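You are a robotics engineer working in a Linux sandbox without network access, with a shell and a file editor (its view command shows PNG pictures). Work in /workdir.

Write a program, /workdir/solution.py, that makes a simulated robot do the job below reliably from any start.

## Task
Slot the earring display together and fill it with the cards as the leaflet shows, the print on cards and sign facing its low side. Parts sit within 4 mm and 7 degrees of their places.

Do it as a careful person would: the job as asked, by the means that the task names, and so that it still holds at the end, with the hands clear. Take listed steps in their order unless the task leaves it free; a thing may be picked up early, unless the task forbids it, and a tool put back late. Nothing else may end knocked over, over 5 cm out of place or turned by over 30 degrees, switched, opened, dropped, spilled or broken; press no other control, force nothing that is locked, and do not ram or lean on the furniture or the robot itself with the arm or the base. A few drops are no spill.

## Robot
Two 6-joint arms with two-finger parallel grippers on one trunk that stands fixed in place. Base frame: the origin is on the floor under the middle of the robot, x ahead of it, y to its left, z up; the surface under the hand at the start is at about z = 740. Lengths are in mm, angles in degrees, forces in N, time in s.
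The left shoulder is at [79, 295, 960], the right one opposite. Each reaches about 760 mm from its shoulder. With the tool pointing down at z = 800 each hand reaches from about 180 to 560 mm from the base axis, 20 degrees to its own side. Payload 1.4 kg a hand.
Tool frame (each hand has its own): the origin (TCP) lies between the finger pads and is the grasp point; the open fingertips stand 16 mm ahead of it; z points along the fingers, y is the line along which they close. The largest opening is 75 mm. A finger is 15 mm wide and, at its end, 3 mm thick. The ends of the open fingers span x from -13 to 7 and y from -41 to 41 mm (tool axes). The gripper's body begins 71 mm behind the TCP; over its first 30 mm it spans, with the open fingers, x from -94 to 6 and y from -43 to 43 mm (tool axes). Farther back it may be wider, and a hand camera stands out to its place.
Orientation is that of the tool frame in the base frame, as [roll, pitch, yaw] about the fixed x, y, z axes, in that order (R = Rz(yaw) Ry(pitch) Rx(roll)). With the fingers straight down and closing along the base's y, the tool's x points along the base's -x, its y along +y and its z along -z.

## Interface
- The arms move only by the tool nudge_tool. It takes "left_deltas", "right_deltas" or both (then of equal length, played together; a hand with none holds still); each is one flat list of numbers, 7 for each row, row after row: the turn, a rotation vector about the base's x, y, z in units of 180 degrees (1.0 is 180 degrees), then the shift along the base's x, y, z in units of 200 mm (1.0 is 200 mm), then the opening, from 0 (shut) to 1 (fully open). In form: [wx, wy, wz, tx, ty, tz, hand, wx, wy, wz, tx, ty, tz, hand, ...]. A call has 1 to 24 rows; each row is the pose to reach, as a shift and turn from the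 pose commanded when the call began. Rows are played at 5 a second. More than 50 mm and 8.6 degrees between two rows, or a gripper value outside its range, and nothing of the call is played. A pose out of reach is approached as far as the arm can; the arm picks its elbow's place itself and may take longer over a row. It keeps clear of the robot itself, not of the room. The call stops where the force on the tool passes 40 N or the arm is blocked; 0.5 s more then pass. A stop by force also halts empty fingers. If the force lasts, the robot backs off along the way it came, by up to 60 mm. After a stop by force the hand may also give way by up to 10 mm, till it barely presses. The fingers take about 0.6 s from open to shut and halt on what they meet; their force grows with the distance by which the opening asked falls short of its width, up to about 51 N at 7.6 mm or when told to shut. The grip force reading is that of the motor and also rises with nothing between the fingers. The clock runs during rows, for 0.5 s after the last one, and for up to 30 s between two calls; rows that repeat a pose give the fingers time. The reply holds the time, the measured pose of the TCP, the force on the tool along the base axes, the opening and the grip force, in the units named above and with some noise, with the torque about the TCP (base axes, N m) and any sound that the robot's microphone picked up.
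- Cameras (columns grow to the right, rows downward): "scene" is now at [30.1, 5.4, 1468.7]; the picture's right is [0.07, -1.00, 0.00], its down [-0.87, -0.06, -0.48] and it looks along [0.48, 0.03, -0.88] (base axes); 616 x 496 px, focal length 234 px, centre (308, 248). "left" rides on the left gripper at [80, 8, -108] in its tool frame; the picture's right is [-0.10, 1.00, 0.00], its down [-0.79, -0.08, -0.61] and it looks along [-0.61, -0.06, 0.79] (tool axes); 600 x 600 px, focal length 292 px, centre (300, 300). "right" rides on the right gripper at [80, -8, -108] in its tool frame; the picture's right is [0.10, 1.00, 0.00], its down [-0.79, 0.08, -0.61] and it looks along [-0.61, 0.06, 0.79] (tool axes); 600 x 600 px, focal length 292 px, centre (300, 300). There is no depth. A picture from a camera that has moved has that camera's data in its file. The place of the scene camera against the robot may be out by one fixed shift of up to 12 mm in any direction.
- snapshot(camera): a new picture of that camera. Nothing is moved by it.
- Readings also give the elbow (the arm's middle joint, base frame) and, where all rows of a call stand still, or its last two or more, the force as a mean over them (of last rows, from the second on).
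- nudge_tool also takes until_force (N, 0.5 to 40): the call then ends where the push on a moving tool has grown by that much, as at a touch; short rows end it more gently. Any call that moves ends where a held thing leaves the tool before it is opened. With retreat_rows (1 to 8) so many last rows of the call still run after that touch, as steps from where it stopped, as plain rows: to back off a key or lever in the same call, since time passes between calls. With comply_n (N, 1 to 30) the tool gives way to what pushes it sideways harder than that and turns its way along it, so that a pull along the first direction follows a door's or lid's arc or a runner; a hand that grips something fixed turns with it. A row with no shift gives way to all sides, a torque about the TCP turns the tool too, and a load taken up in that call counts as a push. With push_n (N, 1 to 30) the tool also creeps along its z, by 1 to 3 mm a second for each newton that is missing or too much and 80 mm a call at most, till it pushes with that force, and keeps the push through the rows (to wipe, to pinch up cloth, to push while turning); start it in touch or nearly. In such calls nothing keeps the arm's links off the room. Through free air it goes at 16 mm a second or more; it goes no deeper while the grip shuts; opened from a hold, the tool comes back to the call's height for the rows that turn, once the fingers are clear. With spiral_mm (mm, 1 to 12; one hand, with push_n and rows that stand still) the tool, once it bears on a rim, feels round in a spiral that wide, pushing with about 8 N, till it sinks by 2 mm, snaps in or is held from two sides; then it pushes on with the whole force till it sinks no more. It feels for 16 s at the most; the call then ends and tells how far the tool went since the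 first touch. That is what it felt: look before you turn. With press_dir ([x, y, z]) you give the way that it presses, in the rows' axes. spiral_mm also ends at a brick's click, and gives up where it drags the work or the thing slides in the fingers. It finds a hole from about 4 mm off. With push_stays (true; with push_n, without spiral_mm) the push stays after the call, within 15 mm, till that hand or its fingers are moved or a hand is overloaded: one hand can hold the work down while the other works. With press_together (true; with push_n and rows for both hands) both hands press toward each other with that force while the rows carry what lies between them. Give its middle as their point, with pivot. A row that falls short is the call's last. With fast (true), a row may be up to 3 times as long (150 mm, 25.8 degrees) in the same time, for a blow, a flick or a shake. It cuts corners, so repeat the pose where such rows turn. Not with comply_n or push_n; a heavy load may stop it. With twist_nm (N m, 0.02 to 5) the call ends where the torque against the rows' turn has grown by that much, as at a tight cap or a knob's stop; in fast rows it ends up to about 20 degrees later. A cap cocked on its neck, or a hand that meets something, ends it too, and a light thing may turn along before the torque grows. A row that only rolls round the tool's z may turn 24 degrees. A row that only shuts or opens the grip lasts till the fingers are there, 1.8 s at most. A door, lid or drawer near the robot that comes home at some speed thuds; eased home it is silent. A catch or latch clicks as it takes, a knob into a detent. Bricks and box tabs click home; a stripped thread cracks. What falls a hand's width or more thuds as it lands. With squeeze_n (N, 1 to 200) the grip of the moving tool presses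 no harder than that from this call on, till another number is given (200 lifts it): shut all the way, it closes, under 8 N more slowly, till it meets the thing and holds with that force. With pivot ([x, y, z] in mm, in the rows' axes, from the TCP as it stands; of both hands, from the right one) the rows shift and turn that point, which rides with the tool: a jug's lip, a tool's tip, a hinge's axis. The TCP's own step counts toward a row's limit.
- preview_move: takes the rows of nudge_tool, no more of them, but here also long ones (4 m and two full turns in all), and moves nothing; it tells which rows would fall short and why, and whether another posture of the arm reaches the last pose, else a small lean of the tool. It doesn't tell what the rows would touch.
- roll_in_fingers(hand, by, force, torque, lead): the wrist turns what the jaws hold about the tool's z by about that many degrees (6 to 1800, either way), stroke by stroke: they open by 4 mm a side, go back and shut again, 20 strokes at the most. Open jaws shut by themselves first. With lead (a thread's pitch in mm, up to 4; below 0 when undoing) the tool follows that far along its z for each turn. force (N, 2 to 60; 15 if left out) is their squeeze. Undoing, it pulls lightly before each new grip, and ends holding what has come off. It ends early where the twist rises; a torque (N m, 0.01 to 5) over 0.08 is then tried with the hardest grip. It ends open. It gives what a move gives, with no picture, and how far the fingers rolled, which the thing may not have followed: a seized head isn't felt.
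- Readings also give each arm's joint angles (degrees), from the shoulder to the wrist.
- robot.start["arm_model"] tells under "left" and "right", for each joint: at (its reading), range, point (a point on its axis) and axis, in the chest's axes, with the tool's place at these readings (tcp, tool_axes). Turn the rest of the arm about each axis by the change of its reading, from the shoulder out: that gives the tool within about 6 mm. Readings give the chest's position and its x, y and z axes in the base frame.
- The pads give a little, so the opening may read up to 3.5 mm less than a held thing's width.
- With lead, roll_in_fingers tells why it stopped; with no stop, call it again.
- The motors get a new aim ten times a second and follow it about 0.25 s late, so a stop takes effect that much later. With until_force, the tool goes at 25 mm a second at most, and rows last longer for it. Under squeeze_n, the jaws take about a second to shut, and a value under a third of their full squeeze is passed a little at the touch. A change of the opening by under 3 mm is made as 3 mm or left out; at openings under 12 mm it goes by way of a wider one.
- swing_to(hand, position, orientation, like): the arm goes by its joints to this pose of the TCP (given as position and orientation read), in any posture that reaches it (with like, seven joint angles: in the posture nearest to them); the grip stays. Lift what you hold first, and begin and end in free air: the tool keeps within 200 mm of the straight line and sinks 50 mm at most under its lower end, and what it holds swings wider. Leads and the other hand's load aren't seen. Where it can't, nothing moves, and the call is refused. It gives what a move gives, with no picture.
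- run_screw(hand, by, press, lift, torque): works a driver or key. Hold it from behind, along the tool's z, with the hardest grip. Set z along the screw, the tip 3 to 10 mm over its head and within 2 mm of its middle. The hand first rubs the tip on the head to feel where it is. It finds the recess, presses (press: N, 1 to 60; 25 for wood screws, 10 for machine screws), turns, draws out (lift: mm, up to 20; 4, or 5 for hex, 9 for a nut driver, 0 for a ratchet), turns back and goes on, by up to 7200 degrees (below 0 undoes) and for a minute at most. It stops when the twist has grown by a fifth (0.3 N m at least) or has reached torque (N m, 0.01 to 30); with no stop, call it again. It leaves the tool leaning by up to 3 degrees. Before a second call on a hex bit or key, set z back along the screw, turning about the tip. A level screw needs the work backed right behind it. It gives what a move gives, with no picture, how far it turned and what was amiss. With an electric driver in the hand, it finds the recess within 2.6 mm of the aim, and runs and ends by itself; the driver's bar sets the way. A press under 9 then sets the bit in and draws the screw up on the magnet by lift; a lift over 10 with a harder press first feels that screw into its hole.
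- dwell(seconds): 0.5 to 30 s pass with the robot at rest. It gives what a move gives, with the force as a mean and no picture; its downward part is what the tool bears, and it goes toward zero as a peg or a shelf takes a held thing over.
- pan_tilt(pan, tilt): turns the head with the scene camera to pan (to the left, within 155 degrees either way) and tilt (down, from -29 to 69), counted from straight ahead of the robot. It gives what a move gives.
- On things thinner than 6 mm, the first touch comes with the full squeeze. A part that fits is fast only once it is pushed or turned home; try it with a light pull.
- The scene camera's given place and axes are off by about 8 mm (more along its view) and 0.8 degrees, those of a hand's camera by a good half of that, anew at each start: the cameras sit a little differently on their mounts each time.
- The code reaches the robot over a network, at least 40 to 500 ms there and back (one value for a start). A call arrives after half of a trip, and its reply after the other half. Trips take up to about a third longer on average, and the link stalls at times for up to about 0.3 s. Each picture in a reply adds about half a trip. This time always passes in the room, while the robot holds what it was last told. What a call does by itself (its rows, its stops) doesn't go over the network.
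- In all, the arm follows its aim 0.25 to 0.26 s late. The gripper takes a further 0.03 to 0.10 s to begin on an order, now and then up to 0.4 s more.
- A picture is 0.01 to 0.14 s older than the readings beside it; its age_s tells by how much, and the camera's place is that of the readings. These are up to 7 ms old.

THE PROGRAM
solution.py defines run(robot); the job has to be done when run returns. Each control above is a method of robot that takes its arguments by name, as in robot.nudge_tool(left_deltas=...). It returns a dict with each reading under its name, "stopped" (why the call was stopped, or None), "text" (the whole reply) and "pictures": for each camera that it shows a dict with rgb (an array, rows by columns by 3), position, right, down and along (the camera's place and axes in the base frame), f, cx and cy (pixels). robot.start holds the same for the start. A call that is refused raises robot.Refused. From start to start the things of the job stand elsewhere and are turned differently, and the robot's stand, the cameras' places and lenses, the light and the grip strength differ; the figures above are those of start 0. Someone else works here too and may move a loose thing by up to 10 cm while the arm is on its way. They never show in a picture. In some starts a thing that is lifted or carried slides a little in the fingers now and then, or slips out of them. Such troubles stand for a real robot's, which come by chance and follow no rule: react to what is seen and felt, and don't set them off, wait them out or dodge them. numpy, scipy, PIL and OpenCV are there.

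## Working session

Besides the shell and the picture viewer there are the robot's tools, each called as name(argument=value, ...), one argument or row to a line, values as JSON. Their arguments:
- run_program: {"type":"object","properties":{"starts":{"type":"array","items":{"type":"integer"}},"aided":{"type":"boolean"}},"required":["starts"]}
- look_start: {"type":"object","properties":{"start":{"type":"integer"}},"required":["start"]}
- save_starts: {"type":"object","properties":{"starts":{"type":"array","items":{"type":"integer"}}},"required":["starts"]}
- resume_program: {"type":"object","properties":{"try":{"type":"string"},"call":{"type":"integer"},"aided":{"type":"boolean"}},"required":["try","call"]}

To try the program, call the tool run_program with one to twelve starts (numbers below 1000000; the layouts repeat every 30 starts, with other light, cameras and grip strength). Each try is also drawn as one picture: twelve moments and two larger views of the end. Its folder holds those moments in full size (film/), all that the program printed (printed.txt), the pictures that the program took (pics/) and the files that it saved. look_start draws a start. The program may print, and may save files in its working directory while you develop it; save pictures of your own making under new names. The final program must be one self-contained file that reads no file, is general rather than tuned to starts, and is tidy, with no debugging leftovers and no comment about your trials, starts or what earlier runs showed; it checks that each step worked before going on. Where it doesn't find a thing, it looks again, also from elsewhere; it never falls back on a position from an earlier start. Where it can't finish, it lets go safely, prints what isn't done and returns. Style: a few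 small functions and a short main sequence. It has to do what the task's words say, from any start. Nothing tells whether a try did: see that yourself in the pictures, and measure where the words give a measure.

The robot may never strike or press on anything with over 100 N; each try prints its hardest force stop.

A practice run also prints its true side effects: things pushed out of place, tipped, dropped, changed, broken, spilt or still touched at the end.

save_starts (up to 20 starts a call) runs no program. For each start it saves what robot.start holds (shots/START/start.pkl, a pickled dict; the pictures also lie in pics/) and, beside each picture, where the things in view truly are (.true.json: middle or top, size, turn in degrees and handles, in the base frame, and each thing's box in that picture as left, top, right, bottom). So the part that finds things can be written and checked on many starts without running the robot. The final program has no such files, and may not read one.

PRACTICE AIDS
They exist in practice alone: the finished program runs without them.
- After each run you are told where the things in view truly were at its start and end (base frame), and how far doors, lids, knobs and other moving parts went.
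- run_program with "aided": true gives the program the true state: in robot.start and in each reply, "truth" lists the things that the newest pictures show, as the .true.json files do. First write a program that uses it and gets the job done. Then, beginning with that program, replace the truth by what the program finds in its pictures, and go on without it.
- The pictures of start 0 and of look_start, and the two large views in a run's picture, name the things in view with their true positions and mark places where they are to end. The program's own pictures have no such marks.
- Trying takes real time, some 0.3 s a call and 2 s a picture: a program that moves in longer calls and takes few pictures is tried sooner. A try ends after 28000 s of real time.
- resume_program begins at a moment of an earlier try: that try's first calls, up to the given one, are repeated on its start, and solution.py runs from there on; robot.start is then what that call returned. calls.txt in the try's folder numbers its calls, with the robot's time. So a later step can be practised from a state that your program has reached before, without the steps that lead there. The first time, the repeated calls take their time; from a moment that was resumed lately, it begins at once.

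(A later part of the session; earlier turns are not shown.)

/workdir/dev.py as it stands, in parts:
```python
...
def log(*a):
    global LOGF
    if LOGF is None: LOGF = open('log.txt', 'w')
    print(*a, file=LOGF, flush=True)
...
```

run_program(
  starts=[2,9,1,5,6],
)

```text
start 2: the program ran to its end; ended at 281 s after 99 calls; force stops 0; side effects: none; picture: runs/033_start2/film.png
truly, at the start (base frame, mm): display base middle [553.0, 49.0, 751.0], turned -107.0 degrees; stepped side middle [584.0, -238.0, 834.0], turned -93.0 degrees; stepped side middle [581.0, -290.0, 834.0], turned -93.0 degrees; slotted rail middle [620.0, 407.0, 749.0], turned 82.0 degrees; slotted rail middle [352.0, 3.0, 749.0], turned -88.0 degrees; slotted rail middle [398.0, 160.0, 749.0], turned -90.0 degrees; green earring card middle [497.0, 326.0, 775.0], turned -90.0 degrees; green earring card middle [439.0, 391.0, 775.0], turned -90.0 degrees; green earring card middle [556.0, 260.0, 775.0], turned -90.0 degrees; yellow earring card middle [440.0, 259.0, 775.0], turned -90.0 degrees; yellow earring card middle [555.0, 392.0, 775.0], turned -90.0 degrees; yellow earring card middle [497.0, 392.0, 775.0], turned -90.0 degrees; red earring card middle [555.0, 326.0, 775.0], turned -90.0 degrees; red earring card middle [498.0, 260.0, 775.0], turned -90.0 degrees; red earring card middle [439.0, 325.0, 775.0], turned -90.0 degrees; blue sign middle [586.0, -186.0, 768.0], turned 177.0 degrees
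truly, at the end (base frame, mm): display base middle [553.0, 49.0, 751.0], turned -107.0 degrees; stepped side middle [584.0, -238.0, 834.0], turned -93.0 degrees; stepped side middle [581.0, -290.0, 834.0], turned -93.0 degrees; slotted rail middle [620.0, 407.0, 749.0], turned 82.0 degrees; slotted rail middle [352.0, 3.0, 749.0], turned -88.0 degrees; slotted rail middle [398.0, 160.0, 749.0], turned -90.0 degrees; green earring card middle [496.0, 325.0, 775.0], turned -90.0 degrees; green earring card middle [438.0, 391.0, 775.0], turned -90.0 degrees; green earring card middle [554.0, 260.0, 775.0], turned -90.0 degrees; yellow earring card middle [400.0, -184.0, 743.0], turned 173.0 degrees; yellow earring card middle [554.0, 392.0, 775.0], turned -90.0 degrees; yellow earring card middle [496.0, 391.0, 775.0], turned -90.0 degrees; red earring card middle [553.0, 326.0, 775.0], turned -90.0 degrees; red earring card middle [496.0, 259.0, 775.0], turned -90.0 degrees; red earring card middle [438.0, 325.0, 775.0], turned -90.0 degrees; blue sign middle [586.0, -186.0, 768.0], turned 177.0 degrees
done 1 t 280 real 227

start 9: the program ran to its end; ended at 248 s after 89 calls; force stops 0; side effects: none; picture: runs/033_start9/film.png
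truly, at the start (base frame, mm): display base middle [484.0, -21.0, 751.0], turned 9.0 degrees; stepped side middle [447.0, -218.0, 834.0], turned -94.0 degrees; stepped side middle [443.0, -270.0, 834.0], turned -94.0 degrees; slotted rail middle [245.0, 274.0, 749.0], turned -96.0 degrees; slotted rail middle [282.0, -131.0, 749.0], turned 99.0 degrees; slotted rail middle [323.0, 190.0, 749.0], turned -91.0 degrees; green earring card middle [431.0, 266.0, 775.0], turned -86.0 degrees; green earring card middle [369.0, 328.0, 775.0], turned -86.0 degrees; green earring card middle [494.0, 205.0, 775.0], turned -86.0 degrees; yellow earring card middle [378.0, 196.0, 775.0], turned -86.0 degrees; yellow earring card middle [484.0, 336.0, 775.0], turned -86.0 degrees; yellow earring card middle [426.0, 332.0, 775.0], turned -86.0 degrees; red earring card middle [489.0, 271.0, 775.0], turned -86.0 degrees; red earring card middle [436.0, 201.0, 775.0], turned -86.0 degrees; red earring card middle [373.0, 262.0, 775.0], turned -86.0 degrees; blue sign middle [450.0, -166.0, 768.0], turned 176.0 degrees
truly, at the end (base frame, mm): display base middle [484.0, -21.0, 751.0], turned 9.0 degrees; stepped side middle [447.0, -218.0, 834.0], turned -94.0 degrees; stepped side middle [443.0, -270.0, 834.0], turned -94.0 degrees; slotted rail middle [245.0, 274.0, 749.0], turned -96.0 degrees; slotted rail middle [282.0, -131.0, 749.0], turned 99.0 degrees; slotted rail middle [323.0, 190.0, 749.0], turned -91.0 degrees; green earring card middle [431.0, 266.0, 775.0], turned -86.0 degrees; green earring card middle [368.0, 328.0, 775.0], turned -86.0 degrees; green earring card middle [492.0, 204.0, 775.0], turned -86.0 degrees; yellow earring card middle [367.0, 438.0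, 743.0], turned 89.0 degrees; yellow earring card middle [484.0, 336.0, 775.0], turned -86.0 degrees; yellow earring card middle [426.0, 332.0, 775.0], turned -86.0 degrees; red earring card middle [488.0, 270.0, 775.0], turned -86.0 degrees; red earring card middle [435.0, 200.0, 775.0], turned -86.0 degrees; red earring card middle [373.0, 262.0, 775.0], turned -86.0 degrees; blue sign middle [450.0, -166.0, 768.0], turned 176.0 degrees
FAILED in 1 Trouble('no way to look at the yellow card')

start 1: the program ran to its end; ended at 452 s after 159 calls; force stops 0; side effects: none; picture: runs/033_start1/film.png
truly, at the start (base frame, mm): display base middle [543.0, -88.0, 751.0], turned -94.0 degrees; stepped side middle [436.0, -308.0, 834.0], turned -88.0 degrees; stepped side middle [438.0, -360.0, 834.0], turned -88.0 degrees; slotted rail middle [316.0, 239.0, 749.0], turned -105.0 degrees; slotted rail middle [282.0, -67.0, 749.0], turned -100.0 degrees; slotted rail middle [380.0, -58.0, 749.0], turned 112.0 degrees; green earring card middle [469.0, 201.0, 775.0], turned -92.0 degrees; green earring card middle [413.0, 269.0, 775.0], turned -92.0 degrees; green earring card middle [525.0, 133.0, 775.0], turned -92.0 degrees; yellow earring card middle [409.0, 137.0, 775.0], turned -92.0 degrees; yellow earring card middle [529.0, 265.0, 775.0], turned -92.0 degrees; yellow earring card middle [471.0, 267.0, 775.0], turned -92.0 degrees; red earring card middle [527.0, 199.0, 775.0], turned -92.0 degrees; red earring card middle [467.0, 135.0, 775.0], turned -92.0 degrees; red earring card middle [411.0, 203.0, 775.0], turned -92.0 degrees; blue sign middle [434.0, -256.0, 768.0], turned -178.0 degrees
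truly, at the end (base frame, mm): display base middle [543.0, -88.0, 751.0], turned -94.0 degrees; stepped side middle [436.0, -308.0, 834.0], turned -88.0 degrees; stepped side middle [438.0, -360.0, 834.0], turned -88.0 degrees; slotted rail middle [316.0, 239.0, 749.0], turned -105.0 degrees; slotted rail middle [282.0, -67.0, 749.0], turned -100.0 degrees; slotted rail middle [379.0, -59.0, 749.0], turned 112.0 degrees; green earring card middle [469.0, 201.0, 775.0], turned -92.0 degrees; green earring card middle [413.0, 269.0, 775.0], turned -92.0 degrees; green earring card middle [525.0, 133.0, 775.0], turned -92.0 degrees; yellow earring card middle [409.0, 137.0, 775.0], turned -92.0 degrees; yellow earring card middle [529.0, 265.0, 775.0], turned -92.0 degrees; yellow earring card middle [471.0, 267.0, 775.0], turned -92.0 degrees; red earring card middle [527.0, 199.0, 775.0], turned -92.0 degrees; red earring card middle [467.0, 135.0, 775.0], turned -92.0 degrees; red earring card middle [411.0, 203.0, 775.0], turned -92.0 degrees; blue sign middle [329.0, -167.0, 752.0], turned 46.0 degrees
0 Trouble('the sign has fallen out of sight')
0 sign held True usual True 142
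FAILED in 1 Stopped('the left arm fell short')

start 5: the program ran to its end; ended at 306 s after 110 calls; force stops 0; side effects: none; picture: runs/033_start5/film.png
truly, at the start (base frame, mm): display base middle [461.0, -118.0, 751.0], turned 100.0 degrees; stepped side middle [390.0, -341.0, 834.0], turned -90.0 degrees; stepped side middle [390.0, -393.0, 834.0], turned -90.0 degrees; slotted rail middle [241.0, 178.0, 749.0], turned 86.0 degrees; slotted rail middle [301.0, -109.0, 749.0], turned -88.0 degrees; slotted rail middle [295.0, 272.0, 749.0], turned 94.0 degrees; green earring card middle [441.0, 136.0, 775.0], turned -88.0 degrees; green earring card middle [381.0, 200.0, 775.0], turned -88.0 degrees; green earring card middle [501.0, 72.0, 775.0], turned -88.0 degrees; yellow earring card middle [385.0, 68.0, 775.0], turned -88.0 degrees; yellow earring card middle [496.0, 204.0, 775.0], turned -88.0 degrees; yellow earring card middle [438.0, 202.0, 775.0], turned -88.0 degrees; red earring card middle [499.0, 138.0, 775.0], turned -88.0 degrees; red earring card middle [443.0, 70.0, 775.0], turned -88.0 degrees; red earring card middle [383.0, 134.0, 775.0], turned -88.0 degrees; blue sign middle [391.0, -289.0, 768.0], turned 180.0 degrees
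truly, at the end (base frame, mm): display base middle [461.0, -118.0, 751.0], turned 100.0 degrees; stepped side middle [283.0, -158.0, 760.0], turned -1.0 degrees; stepped side middle [390.0, -392.0, 834.0], turned -90.0 degrees; slotted rail middle [241.0, 178.0, 749.0], turned 86.0 degrees; slotted rail middle [301.0, -109.0, 749.0], turned -88.0 degrees; slotted rail middle [295.0, 272.0, 749.0], turned 94.0 degrees; green earring card middle [440.0, 136.0, 775.0], turned -88.0 degrees; green earring card middle [380.0, 200.0, 775.0], turned -88.0 degrees; green earring card middle [500.0, 72.0, 775.0], turned -88.0 degrees; yellow earring card middle [385.0, 68.0, 775.0], turned -88.0 degrees; yellow earring card middle [496.0, 204.0, 775.0], turned -88.0 degrees; yellow earring card middle [438.0, 202.0, 775.0], turned -88.0 degrees; red earring card middle [498.0, 138.0, 775.0], turned -88.0 degrees; red earring card middle [442.0, 70.0, 775.0], turned -88.0 degrees; red earring card middle [382.0, 134.0, 775.0], turned -88.0 degrees; blue sign middle [391.0, -288.0, 768.0], turned 180.0 degrees
0 side held True usual True 99
FAILED in 1 Trouble('the place of the side is out of reach')

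start 6: the program ran to its end; ended at 399 s after 146 calls; force stops 2, the hardest at 52 N; side effects: gift was pushed out of place; picture: runs/033_start6/film.png
truly, at the start (base frame, mm): display base middle [565.0, -168.0, 751.0], turned -115.0 degrees; stepped side middle [477.0, -440.0, 834.0], turned -83.0 degrees; stepped side middle [484.0, -491.0, 834.0], turned -83.0 degrees; slotted rail middle [333.0, 77.0, 749.0], turned 91.0 degrees; slotted rail middle [338.0, -200.0, 749.0], turned -84.0 degrees; slotted rail middle [393.0, -21.0, 749.0], turned -89.0 degrees; green earring card middle [528.0, 145.0, 775.0], turned -101.0 degrees; green earring card middle [484.0, 221.0, 775.0], turned -101.0 degrees; green earring card middle [571.0, 69.0, 775.0], turned -101.0 degrees; yellow earring card middle [458.0, 92.0, 775.0], turned -101.0 degrees; yellow earring card middle [598.0, 198.0, 775.0], turned -101.0 degrees; yellow earring card middle [541.0, 210.0, 775.0], turned -101.0 degrees; red earring card middle [584.0, 133.0, 775.0], turned -101.0 degrees; red earring card middle [515.0, 80.0, 775.0], turned -101.0 degrees; red earring card middle [471.0, 156.0, 775.0], turned -101.0 degrees; blue sign middle [471.0, -388.0, 768.0], turned -173.0 degrees
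truly, at the end (base frame, mm): display base middle [565.0, -168.0, 751.0], turned -115.0 degrees; stepped side middle [477.0, -440.0, 834.0], turned -83.0 degrees; stepped side middle [484.0, -491.0, 834.0], turned -83.0 degrees; slotted rail middle [464.0, 352.0, 749.0], turned -45.0 degrees; slotted rail middle [338.0, -200.0, 749.0], turned -84.0 degrees; slotted rail middle [393.0, -21.0, 749.0], turned -89.0 degrees; green earring card middle [528.0, 145.0, 775.0], turned -101.0 degrees; green earring card middle [483.0, 221.0, 775.0], turned -101.0 degrees; green earring card middle [571.0, 69.0, 775.0], turned -101.0 degrees; yellow earring card middle [458.0, 92.0, 775.0], turned -101.0 degrees; yellow earring card middle [598.0, 198.0, 775.0], turned -101.0 degrees; yellow earring card middle [541.0, 210.0, 775.0], turned -101.0 degrees; red earring card middle [584.0, 133.0, 775.0], turned -101.0 degrees; red earring card middle [515.0, 80.0, 775.0], turned -101.0 degrees; red earring card middle [471.0, 156.0, 775.0], turned -101.0 degrees; blue sign middle [471.0, -388.0, 768.0], turned -173.0 degrees
0 Stopped('the left arm was stopped: stopped in row 20 (left hand): the force on the tool passed its limit at 43 N (the readings are from after the stop
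0 Stopped('the left arm was stopped: stopped in row 12 (left hand): the force on the tool passed its limit at 52 N (the readings are from after the stop
0 Stopped('the left arm was stopped: stopped in row 5 (left hand): the held thing left the tool; the commanded pose is now the measured one')
0 rail held True usual False 142
FAILED in 1 Stopped('the rail has slipped out')
```

```bash
cd /workdir && cat > rl.sh <<'E'
#!/bin/bash
# rl.sh RUN : rescue log
sed -n '/RECOVER\|=== TEST/,$p' /workdir/runs/*$1/log.txt | grep -v "^  File\|^    \|^Traceback\| go .*\]$\| hover \|^left_\|^right_\|^chest\|^head" | awk '/ look /{ if ($0 !~ /\*/) next; n=split($0,w," "); s=" " w[1] " look " w[4]; for(i=5;i<=n;i++) if (w[i] ~ /\*/) s=s " " w[i]; printf "%s;", s; next} {print}' | cut -c1-${2:-230}
E
chmod +x rl.sh; for s in 2 9; do echo "--- $s"; ./rl.sh 033_start$s | grep -v orient; done; for s in 1 5 6; do echo "--- $s"; ./rl.sh 033_start$s; done
```

```text
--- 2
  RECOVER 45 None
 58 t167 plan yellow card right [0.0 14.5 29.0] tilt-153 flip1 lean0
 64 t182 pinch yellow card right True w40.7/42 F[1.2 -0.1 2.1]
 64 t182 close_on yellow card True w40.7 off[0.0 1.0 -0.7 0.0 -0.0 0.0]
 71 t206 plan yellow card None
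 71 t206 transfer right [0.0 0.0 59.0] tilt-0 flip1 q[19.0, 16.0, 110.0, -0.0, 43.0, 89.0]
 75 look right yell*76; 76 look left yell*37; 78 look right yell*76; 79 look left yell*34; 81 look left yell*0; 85 t236 pinch yellow card left True w0.5/1.5 F[-1.6 1.5 0.7]
 89 t250 hand_over yellow card now left cpu6
--- 9
  RECOVER 45 None
 68 t190 plan yellow card None
 68 t190 plan yellow card left [0.0 -16.8 28.7] tilt-27 flip0 lean0
 77 t214 pinch yellow card left True w25.5/27 F[-1.7 0.0 3.6]
 77 t214 close_on yellow card True w25.5 off[0.0 -0.2 -0.1 -0.2 -0.0 -0.0]
 80 look left yell*78;
GIVE UP
--- 1
=== TEST 0 sign
 30 t88 plan sign right [0.0 0.0 42.0] tilt-36 flip1 lean0 cpu4
 39 t110 close_on sign True w1.9 off[-1.0 0.0 0.4 -0.0 -0.1 0.0]
  RECOVER 50 None
 67 t181 orient mid[340.5 -187.6 753.0] x[-9.6 2.7 1.0] y[1.0 -0.1 9.9] z[2.7 9.6 -0.1] orientedFalse
  TROUBLE the sign has fallen out of sight
  RECOVER 84 None
 105 t313 orient mid[335.5 -189.0 757.5] x[-9.6 2.7 0.9] y[0.2 -2.7 9.6] z[2.9 9.2 2.5] orientedFalse
 107 t321 orient mid[338.6 -186.7 752.4] x[-9.6 2.8 1.0] y[1.0 -0.2 10.0] z[2.8 9.6 -0.1] orientedFalse
 107 t321 find_fallen sign mid[338.6 -186.7 752.4] x[-9.6 2.8 1.0] y[1.0 -0.2 10.0] z[2.8 9.6 -0.1] orientedFalse cpu15
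 107 t321 plan sign None
 107 t321 plan sign right [0.0 14.5 22.0] tilt-63 flip1 lean90
 112 t341 orient mid[338.6 -186.8 752.5] x[-9.6 2.8 1.0] y[1.0 -0.2 10.0] z[2.8 9.6 -0.1] orientedFalse
 114 t342 orient mid[338.6 -186.9 752.5] x[-9.6 2.8 1.0] y[1.0 -0.2 10.0] z[2.8 9.6 -0.1] orientedFalse
 119 t353 pinch sign right True w43.7/44 F[0.0 -0.4 2.0]
 119 t353 close_on sign True w43.7 off[1.6 2.7 0.0 -0.0 -0.0 0.1]
 122 look right sign*76; 125 look left sign*75; 125 t371 orient mid[359.8 99.4 1074.2] x[-8.3 -2.3 -5.1] y[1.6 -9.7 1.7] z[-5.4 0.6 8.4] orientedTrue
 125 t371 plan sign None
 125 t371 transfer right [50.0 0.0 42.0] tilt0 flip0 q[19.0, 17.0, 99.0, 65.0, 63.0, -4.0]
 129 look right sign*75; 130 look left sign*66; 132 look right sign*76; 133 look left sign*58; 135 look left sign*58; 138 t394 pinch sign left True w2.2/3 F[0.5 0.7 2.3]
 142 t407 hand_over sign now left cpu7
=== TEST 1 sign
  TROUBLE the left arm fell short
<run_path>.Stopped: the left arm fell short

GIVE UP
--- 5
=== TEST 0 side
 29 t84 plan side right [-52.0 0.0 31.0] tilt40 flip0 lean0
 38 t104 close_on side True w5.5 off[1.5 0.0 0.7 0.0 -0.2 0.0]
   TEXT 47 ["right hand out of reach, approached as far as the arm can: row 12 (row 12: the arm would meet the robot's body; short by 4.0 mm and 0.0 degrees)"]
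  RECOVER 47 None
   TEXT 48 []
 60 t162 orient mid[421.6 274.4 751.9] x[10.0 -0.3 -0.0] y[0.1 1.9 9.8] z[-0.2 -9.8 2.0] orientedTrue
 63 t172 orient mid[425.1 274.5 750.8] x[10.0 -0.3 0.1] y[-0.0 2.0 9.8] z[-0.3 -9.8 2.0] orientedTrue
 63 t172 find_fallen side mid[425.1 274.5 750.8] x[10.0 -0.3 0.1] y[-0.0 2.0 9.8] z[-0.3 -9.8 2.0] orientedTrue cpu6
 63 t172 plan side None
 63 t172 plan side None
 63 t172 plan side left [-24.0 13.0 33.0] tilt63 flip0 lean-90
 63 t172 plan side left [42.0 13.0 80.0] tilt-27 flip0 lean-0
 63 t172 plan side left [62.0 13.0 145.0] tilt-153 flip1 lean0
 67 t188 orient mid[423.7 275.3 752.5] x[10.0 -0.3 0.0] y[0.0 2.1 9.8] z[-0.3 -9.8 2.1] orientedTrue
 69 t191 orient mid[423.7 275.5 752.1] x[10.0 -0.3 0.0] y[0.1 2.1 9.8] z[-0.3 -9.8 2.1] orientedTrue
 72 t196 pinch side left True w55.1/56 F[-1.5 -0.7 1.8]
 72 t196 close_on side True w55.1 off[0.0 0.9 0.7 0.0 -0.0 0.0]
 76 look left side*59; 80 look right side*70; 80 t226 orient mid[391.2 105.5 917.5] x[4.0 -8.6 -3.2] y[-4.1 -4.8 7.8] z[-8.2 -1.8 -5.4] orientedTrue
 80 t226 plan side None
 80 t226 transfer left [32.0 0.0 86.0] tilt25 flip0 q[-20.0, 28.0, 94.0, 61.0, -42.0, -69.0]
 85 look left side*58; 86 look right side*49; 88 look left side*63; 89 look right side*56; 91 look right side*57; 95 t258 pinch side right True w5.5/6 F[-2.1 -0.8 -0.6]
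 99 t271 hand_over side now right cpu12
=== TEST 1 side
  TROUBLE the place of the side is out of reach
<run_path>.Trouble: the place of the side is out of reach

GIVE UP
--- 6
=== TEST 0 rail
 32 t90 plan rail left [0.0 0.0 20.0] tilt-0 flip1 lean0
 42 t111 close_on rail True w17.6 off[0.6 -0.0 0.8 -0.0 -0.0 0.0]
  RECOVER 50 None
 65 t170 orient mid[358.9 352.6 749.8] x[4.2 -9.1 -0.1] y[9.1 4.2 0.0] z[0.0 -0.1 10.0] orientedTrue
 68 t183 orient mid[357.1 353.2 753.9] x[-4.1 9.1 0.1] y[0.0 -0.1 10.0] z[9.1 4.1 0.0] orientedFalse
 68 t183 find_fallen rail mid[357.1 353.2 753.9] x[-4.1 9.1 0.1] y[0.0 -0.1 10.0] z[9.1 4.1 0.0] orientedFalse cpu8
 68 t183 plan rail left [0.0 11.0 9.0] tilt90 flip1 lean90
 74 t204 orient mid[358.4 352.8 751.8] x[-4.1 9.1 0.0] y[-9.1 -4.1 0.0] z[0.0 -0.0 10.0] orientedTrue
 76 t206 orient mid[358.4 353.0 751.6] x[-4.1 9.1 0.0] y[-9.1 -4.1 0.0] z[0.0 -0.0 10.0] orientedTrue
   STOPPED 77 stopped in row 20 (left hand): the force on the tool passed its limit at 43 N (the readings are from after the stop); the commanded pose is now the measured one t: 210.5
right
  TROUBLE the left arm was stopped: stopped in row 20 (left hand): the force on the tool passed its limit at 43 N (the readings are from after the stop); the co
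  RECOVER 77 None
   TEXT 78 ['stops so far: 1, the hardest at 43 N']
 89 t240 orient mid[409.5 379.6 750.0] x[3.8 -9.2 0.0] y[0.1 0.1 -10.0] z[9.2 3.8 0.2] orientedFalse
 91 t246 orient mid[408.3 377.9 750.2] x[-3.8 9.2 -0.0] y[9.2 3.8 0.1] z[0.1 0.0 -10.0] orientedFalse
 91 t246 find_fallen rail mid[408.3 377.9 750.2] x[-3.8 9.2 -0.0] y[9.2 3.8 0.1] z[0.1 0.0 -10.0] orientedFalse cpu5
 91 t246 plan rail left [-30.0 -0.0 -2.0] tilt165 flip0 lean-0
 95 t257 orient mid[409.1 378.5 749.2] x[-3.9 9.2 0.0] y[-9.2 -3.9 -0.1] z[-0.0 -0.0 10.0] orientedTrue
 97 t258 orient mid[409.0 378.4 749.2] x[-3.9 9.2 0.0] y[-9.2 -3.9 -0.0] z[-0.0 -0.0 10.0] orientedTrue
   STOPPED 99 stopped in row 12 (left hand): the force on the tool passed its limit at 52 N (the readings are from after the stop); the commanded pose is now the measured one t: 267.0
  TROUBLE the left arm was stopped: stopped in row 12 (left hand): the force on the tool passed its limit at 52 N (the readings are from after the stop); the co
  RECOVER 99 None
 112 t293 orient mid[404.5 365.0 818.6] x[-5.3 8.5 -0.1] y[-6.1 -3.7 7.0] z[5.9 3.7 7.1] orientedFalse
 114 t298 orient mid[447.5 380.6 765.0] x[-5.6 8.3 0.4] y[0.8 0.1 10.0] z[8.2 5.6 -0.7] orientedFalse
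 118 t315 orient mid[458.5 383.4 754.3] x[-5.4 8.4 0.2] y[-0.2 -0.3 10.0] z[8.4 5.4 0.4] orientedFalse
 122 t330 orient mid[457.0 385.5 751.4] x[-5.5 8.4 0.1] y[-0.1 -0.3 10.0] z[8.4 5.5 0.2] orientedFalse
 122 t330 find_fallen rail mid[457.0 385.5 751.4] x[-5.5 8.4 0.1] y[-0.1 -0.3 10.0] z[8.4 5.5 0.2] orientedFalse cpu11
 122 t330 plan rail left [-60.0 11.0 9.0] tilt-63 flip1 lean90
 128 t356 orient mid[458.0 385.7 751.2] x[-5.4 8.4 0.1] y[-0.1 -0.2 10.0] z[8.4 5.4 0.2] orientedFalse
 130 t358 orient mid[457.9 385.7 751.2] x[-5.4 8.4 0.1] y[-0.1 -0.2 10.0] z[8.4 5.4 0.2] orientedFalse
 140 t376 pinch rail left True w17.2/18 F[-2.4 -0.1 1.1]
 140 t376 close_on rail True w17.2 off[-1.5 2.0 0.0 -0.0 -0.0 0.1]
   STOPPED 142 stopped in row 5 (left hand): the held thing left the tool; the commanded pose is now the measured one t: 381.2
  TROUBLE the left arm was stopped: stopped in row 5 (left hand): the held thing left the tool; the commanded pose is now the measured one
=== TEST 1 rail
  TROUBLE the rail has slipped out
<run_path>.Stopped: the rail has slipped out

GIVE UP
  TROUBLE the rail has slipped out
  TROUBLE the rail has slipped out
```

```bash
cd /workdir && ls && wc -l src/* && cat mk.sh build.py
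```

```text
a1.py
a2.py
a3.py
a4.py
a5.py
anch.py
build.py
chk.py
core.py
dbg.py
dev.py
devcore.py
dm.py
dn.py
e1.py
e2.py
e3.py
e4.py
e5.py
e6.py
e7.py
e8.py
exp1.py
f1.py
f2.py
fake.py
feas.py
feas2.py
ff.py
fin.py
fk.py
hm.py
kin.py
lib0.py
lk.py
log.txt
lv.py
m1.py
m2.py
mk.sh
mk_t.py
mont.py
opt.py
pics
rk.py
rl.sh
runs
s1.py
s1.txt
s2.txt
shots
sl.py
sm.py
solution.py
sr.py
src
src_022
src_023
src_026
src_029
start0
sub.py
t1.py
t13.py
t2.py
t3.py
t4.py
t5.py
tr.py
v
vis0.py
which.py
x.py
zz.py
   221 src/p1_geometry.py
   218 src/p2_belief.py
   337 src/p3_vision.py
   121 src/p4_arm.py
   211 src/p5_bench.py
   123 src/p6_survey.py
   388 src/p7_handling.py
   248 src/p8_rescue.py
   390 src/p9_job.py
  2257 total
#!/bin/bash
# mk.sh "STOP=1" ...
cd /workdir; printf '%s\n' "$@" > opt.py; python3 build.py dev.py opt.py; cat core.py dev.py > devcore.py; python3 -c "import solution"
import glob,sys
core=''.join(open(f).read() for f in sorted(glob.glob('/workdir/src/p*.py')))
open('/workdir/core.py','w').write(core)
if len(sys.argv)>1:
    open('/workdir/solution.py','w').write(core if sys.argv[1]=='final' else core+''.join(open('/workdir/'+f).read() for f in sys.argv[1:]))
```

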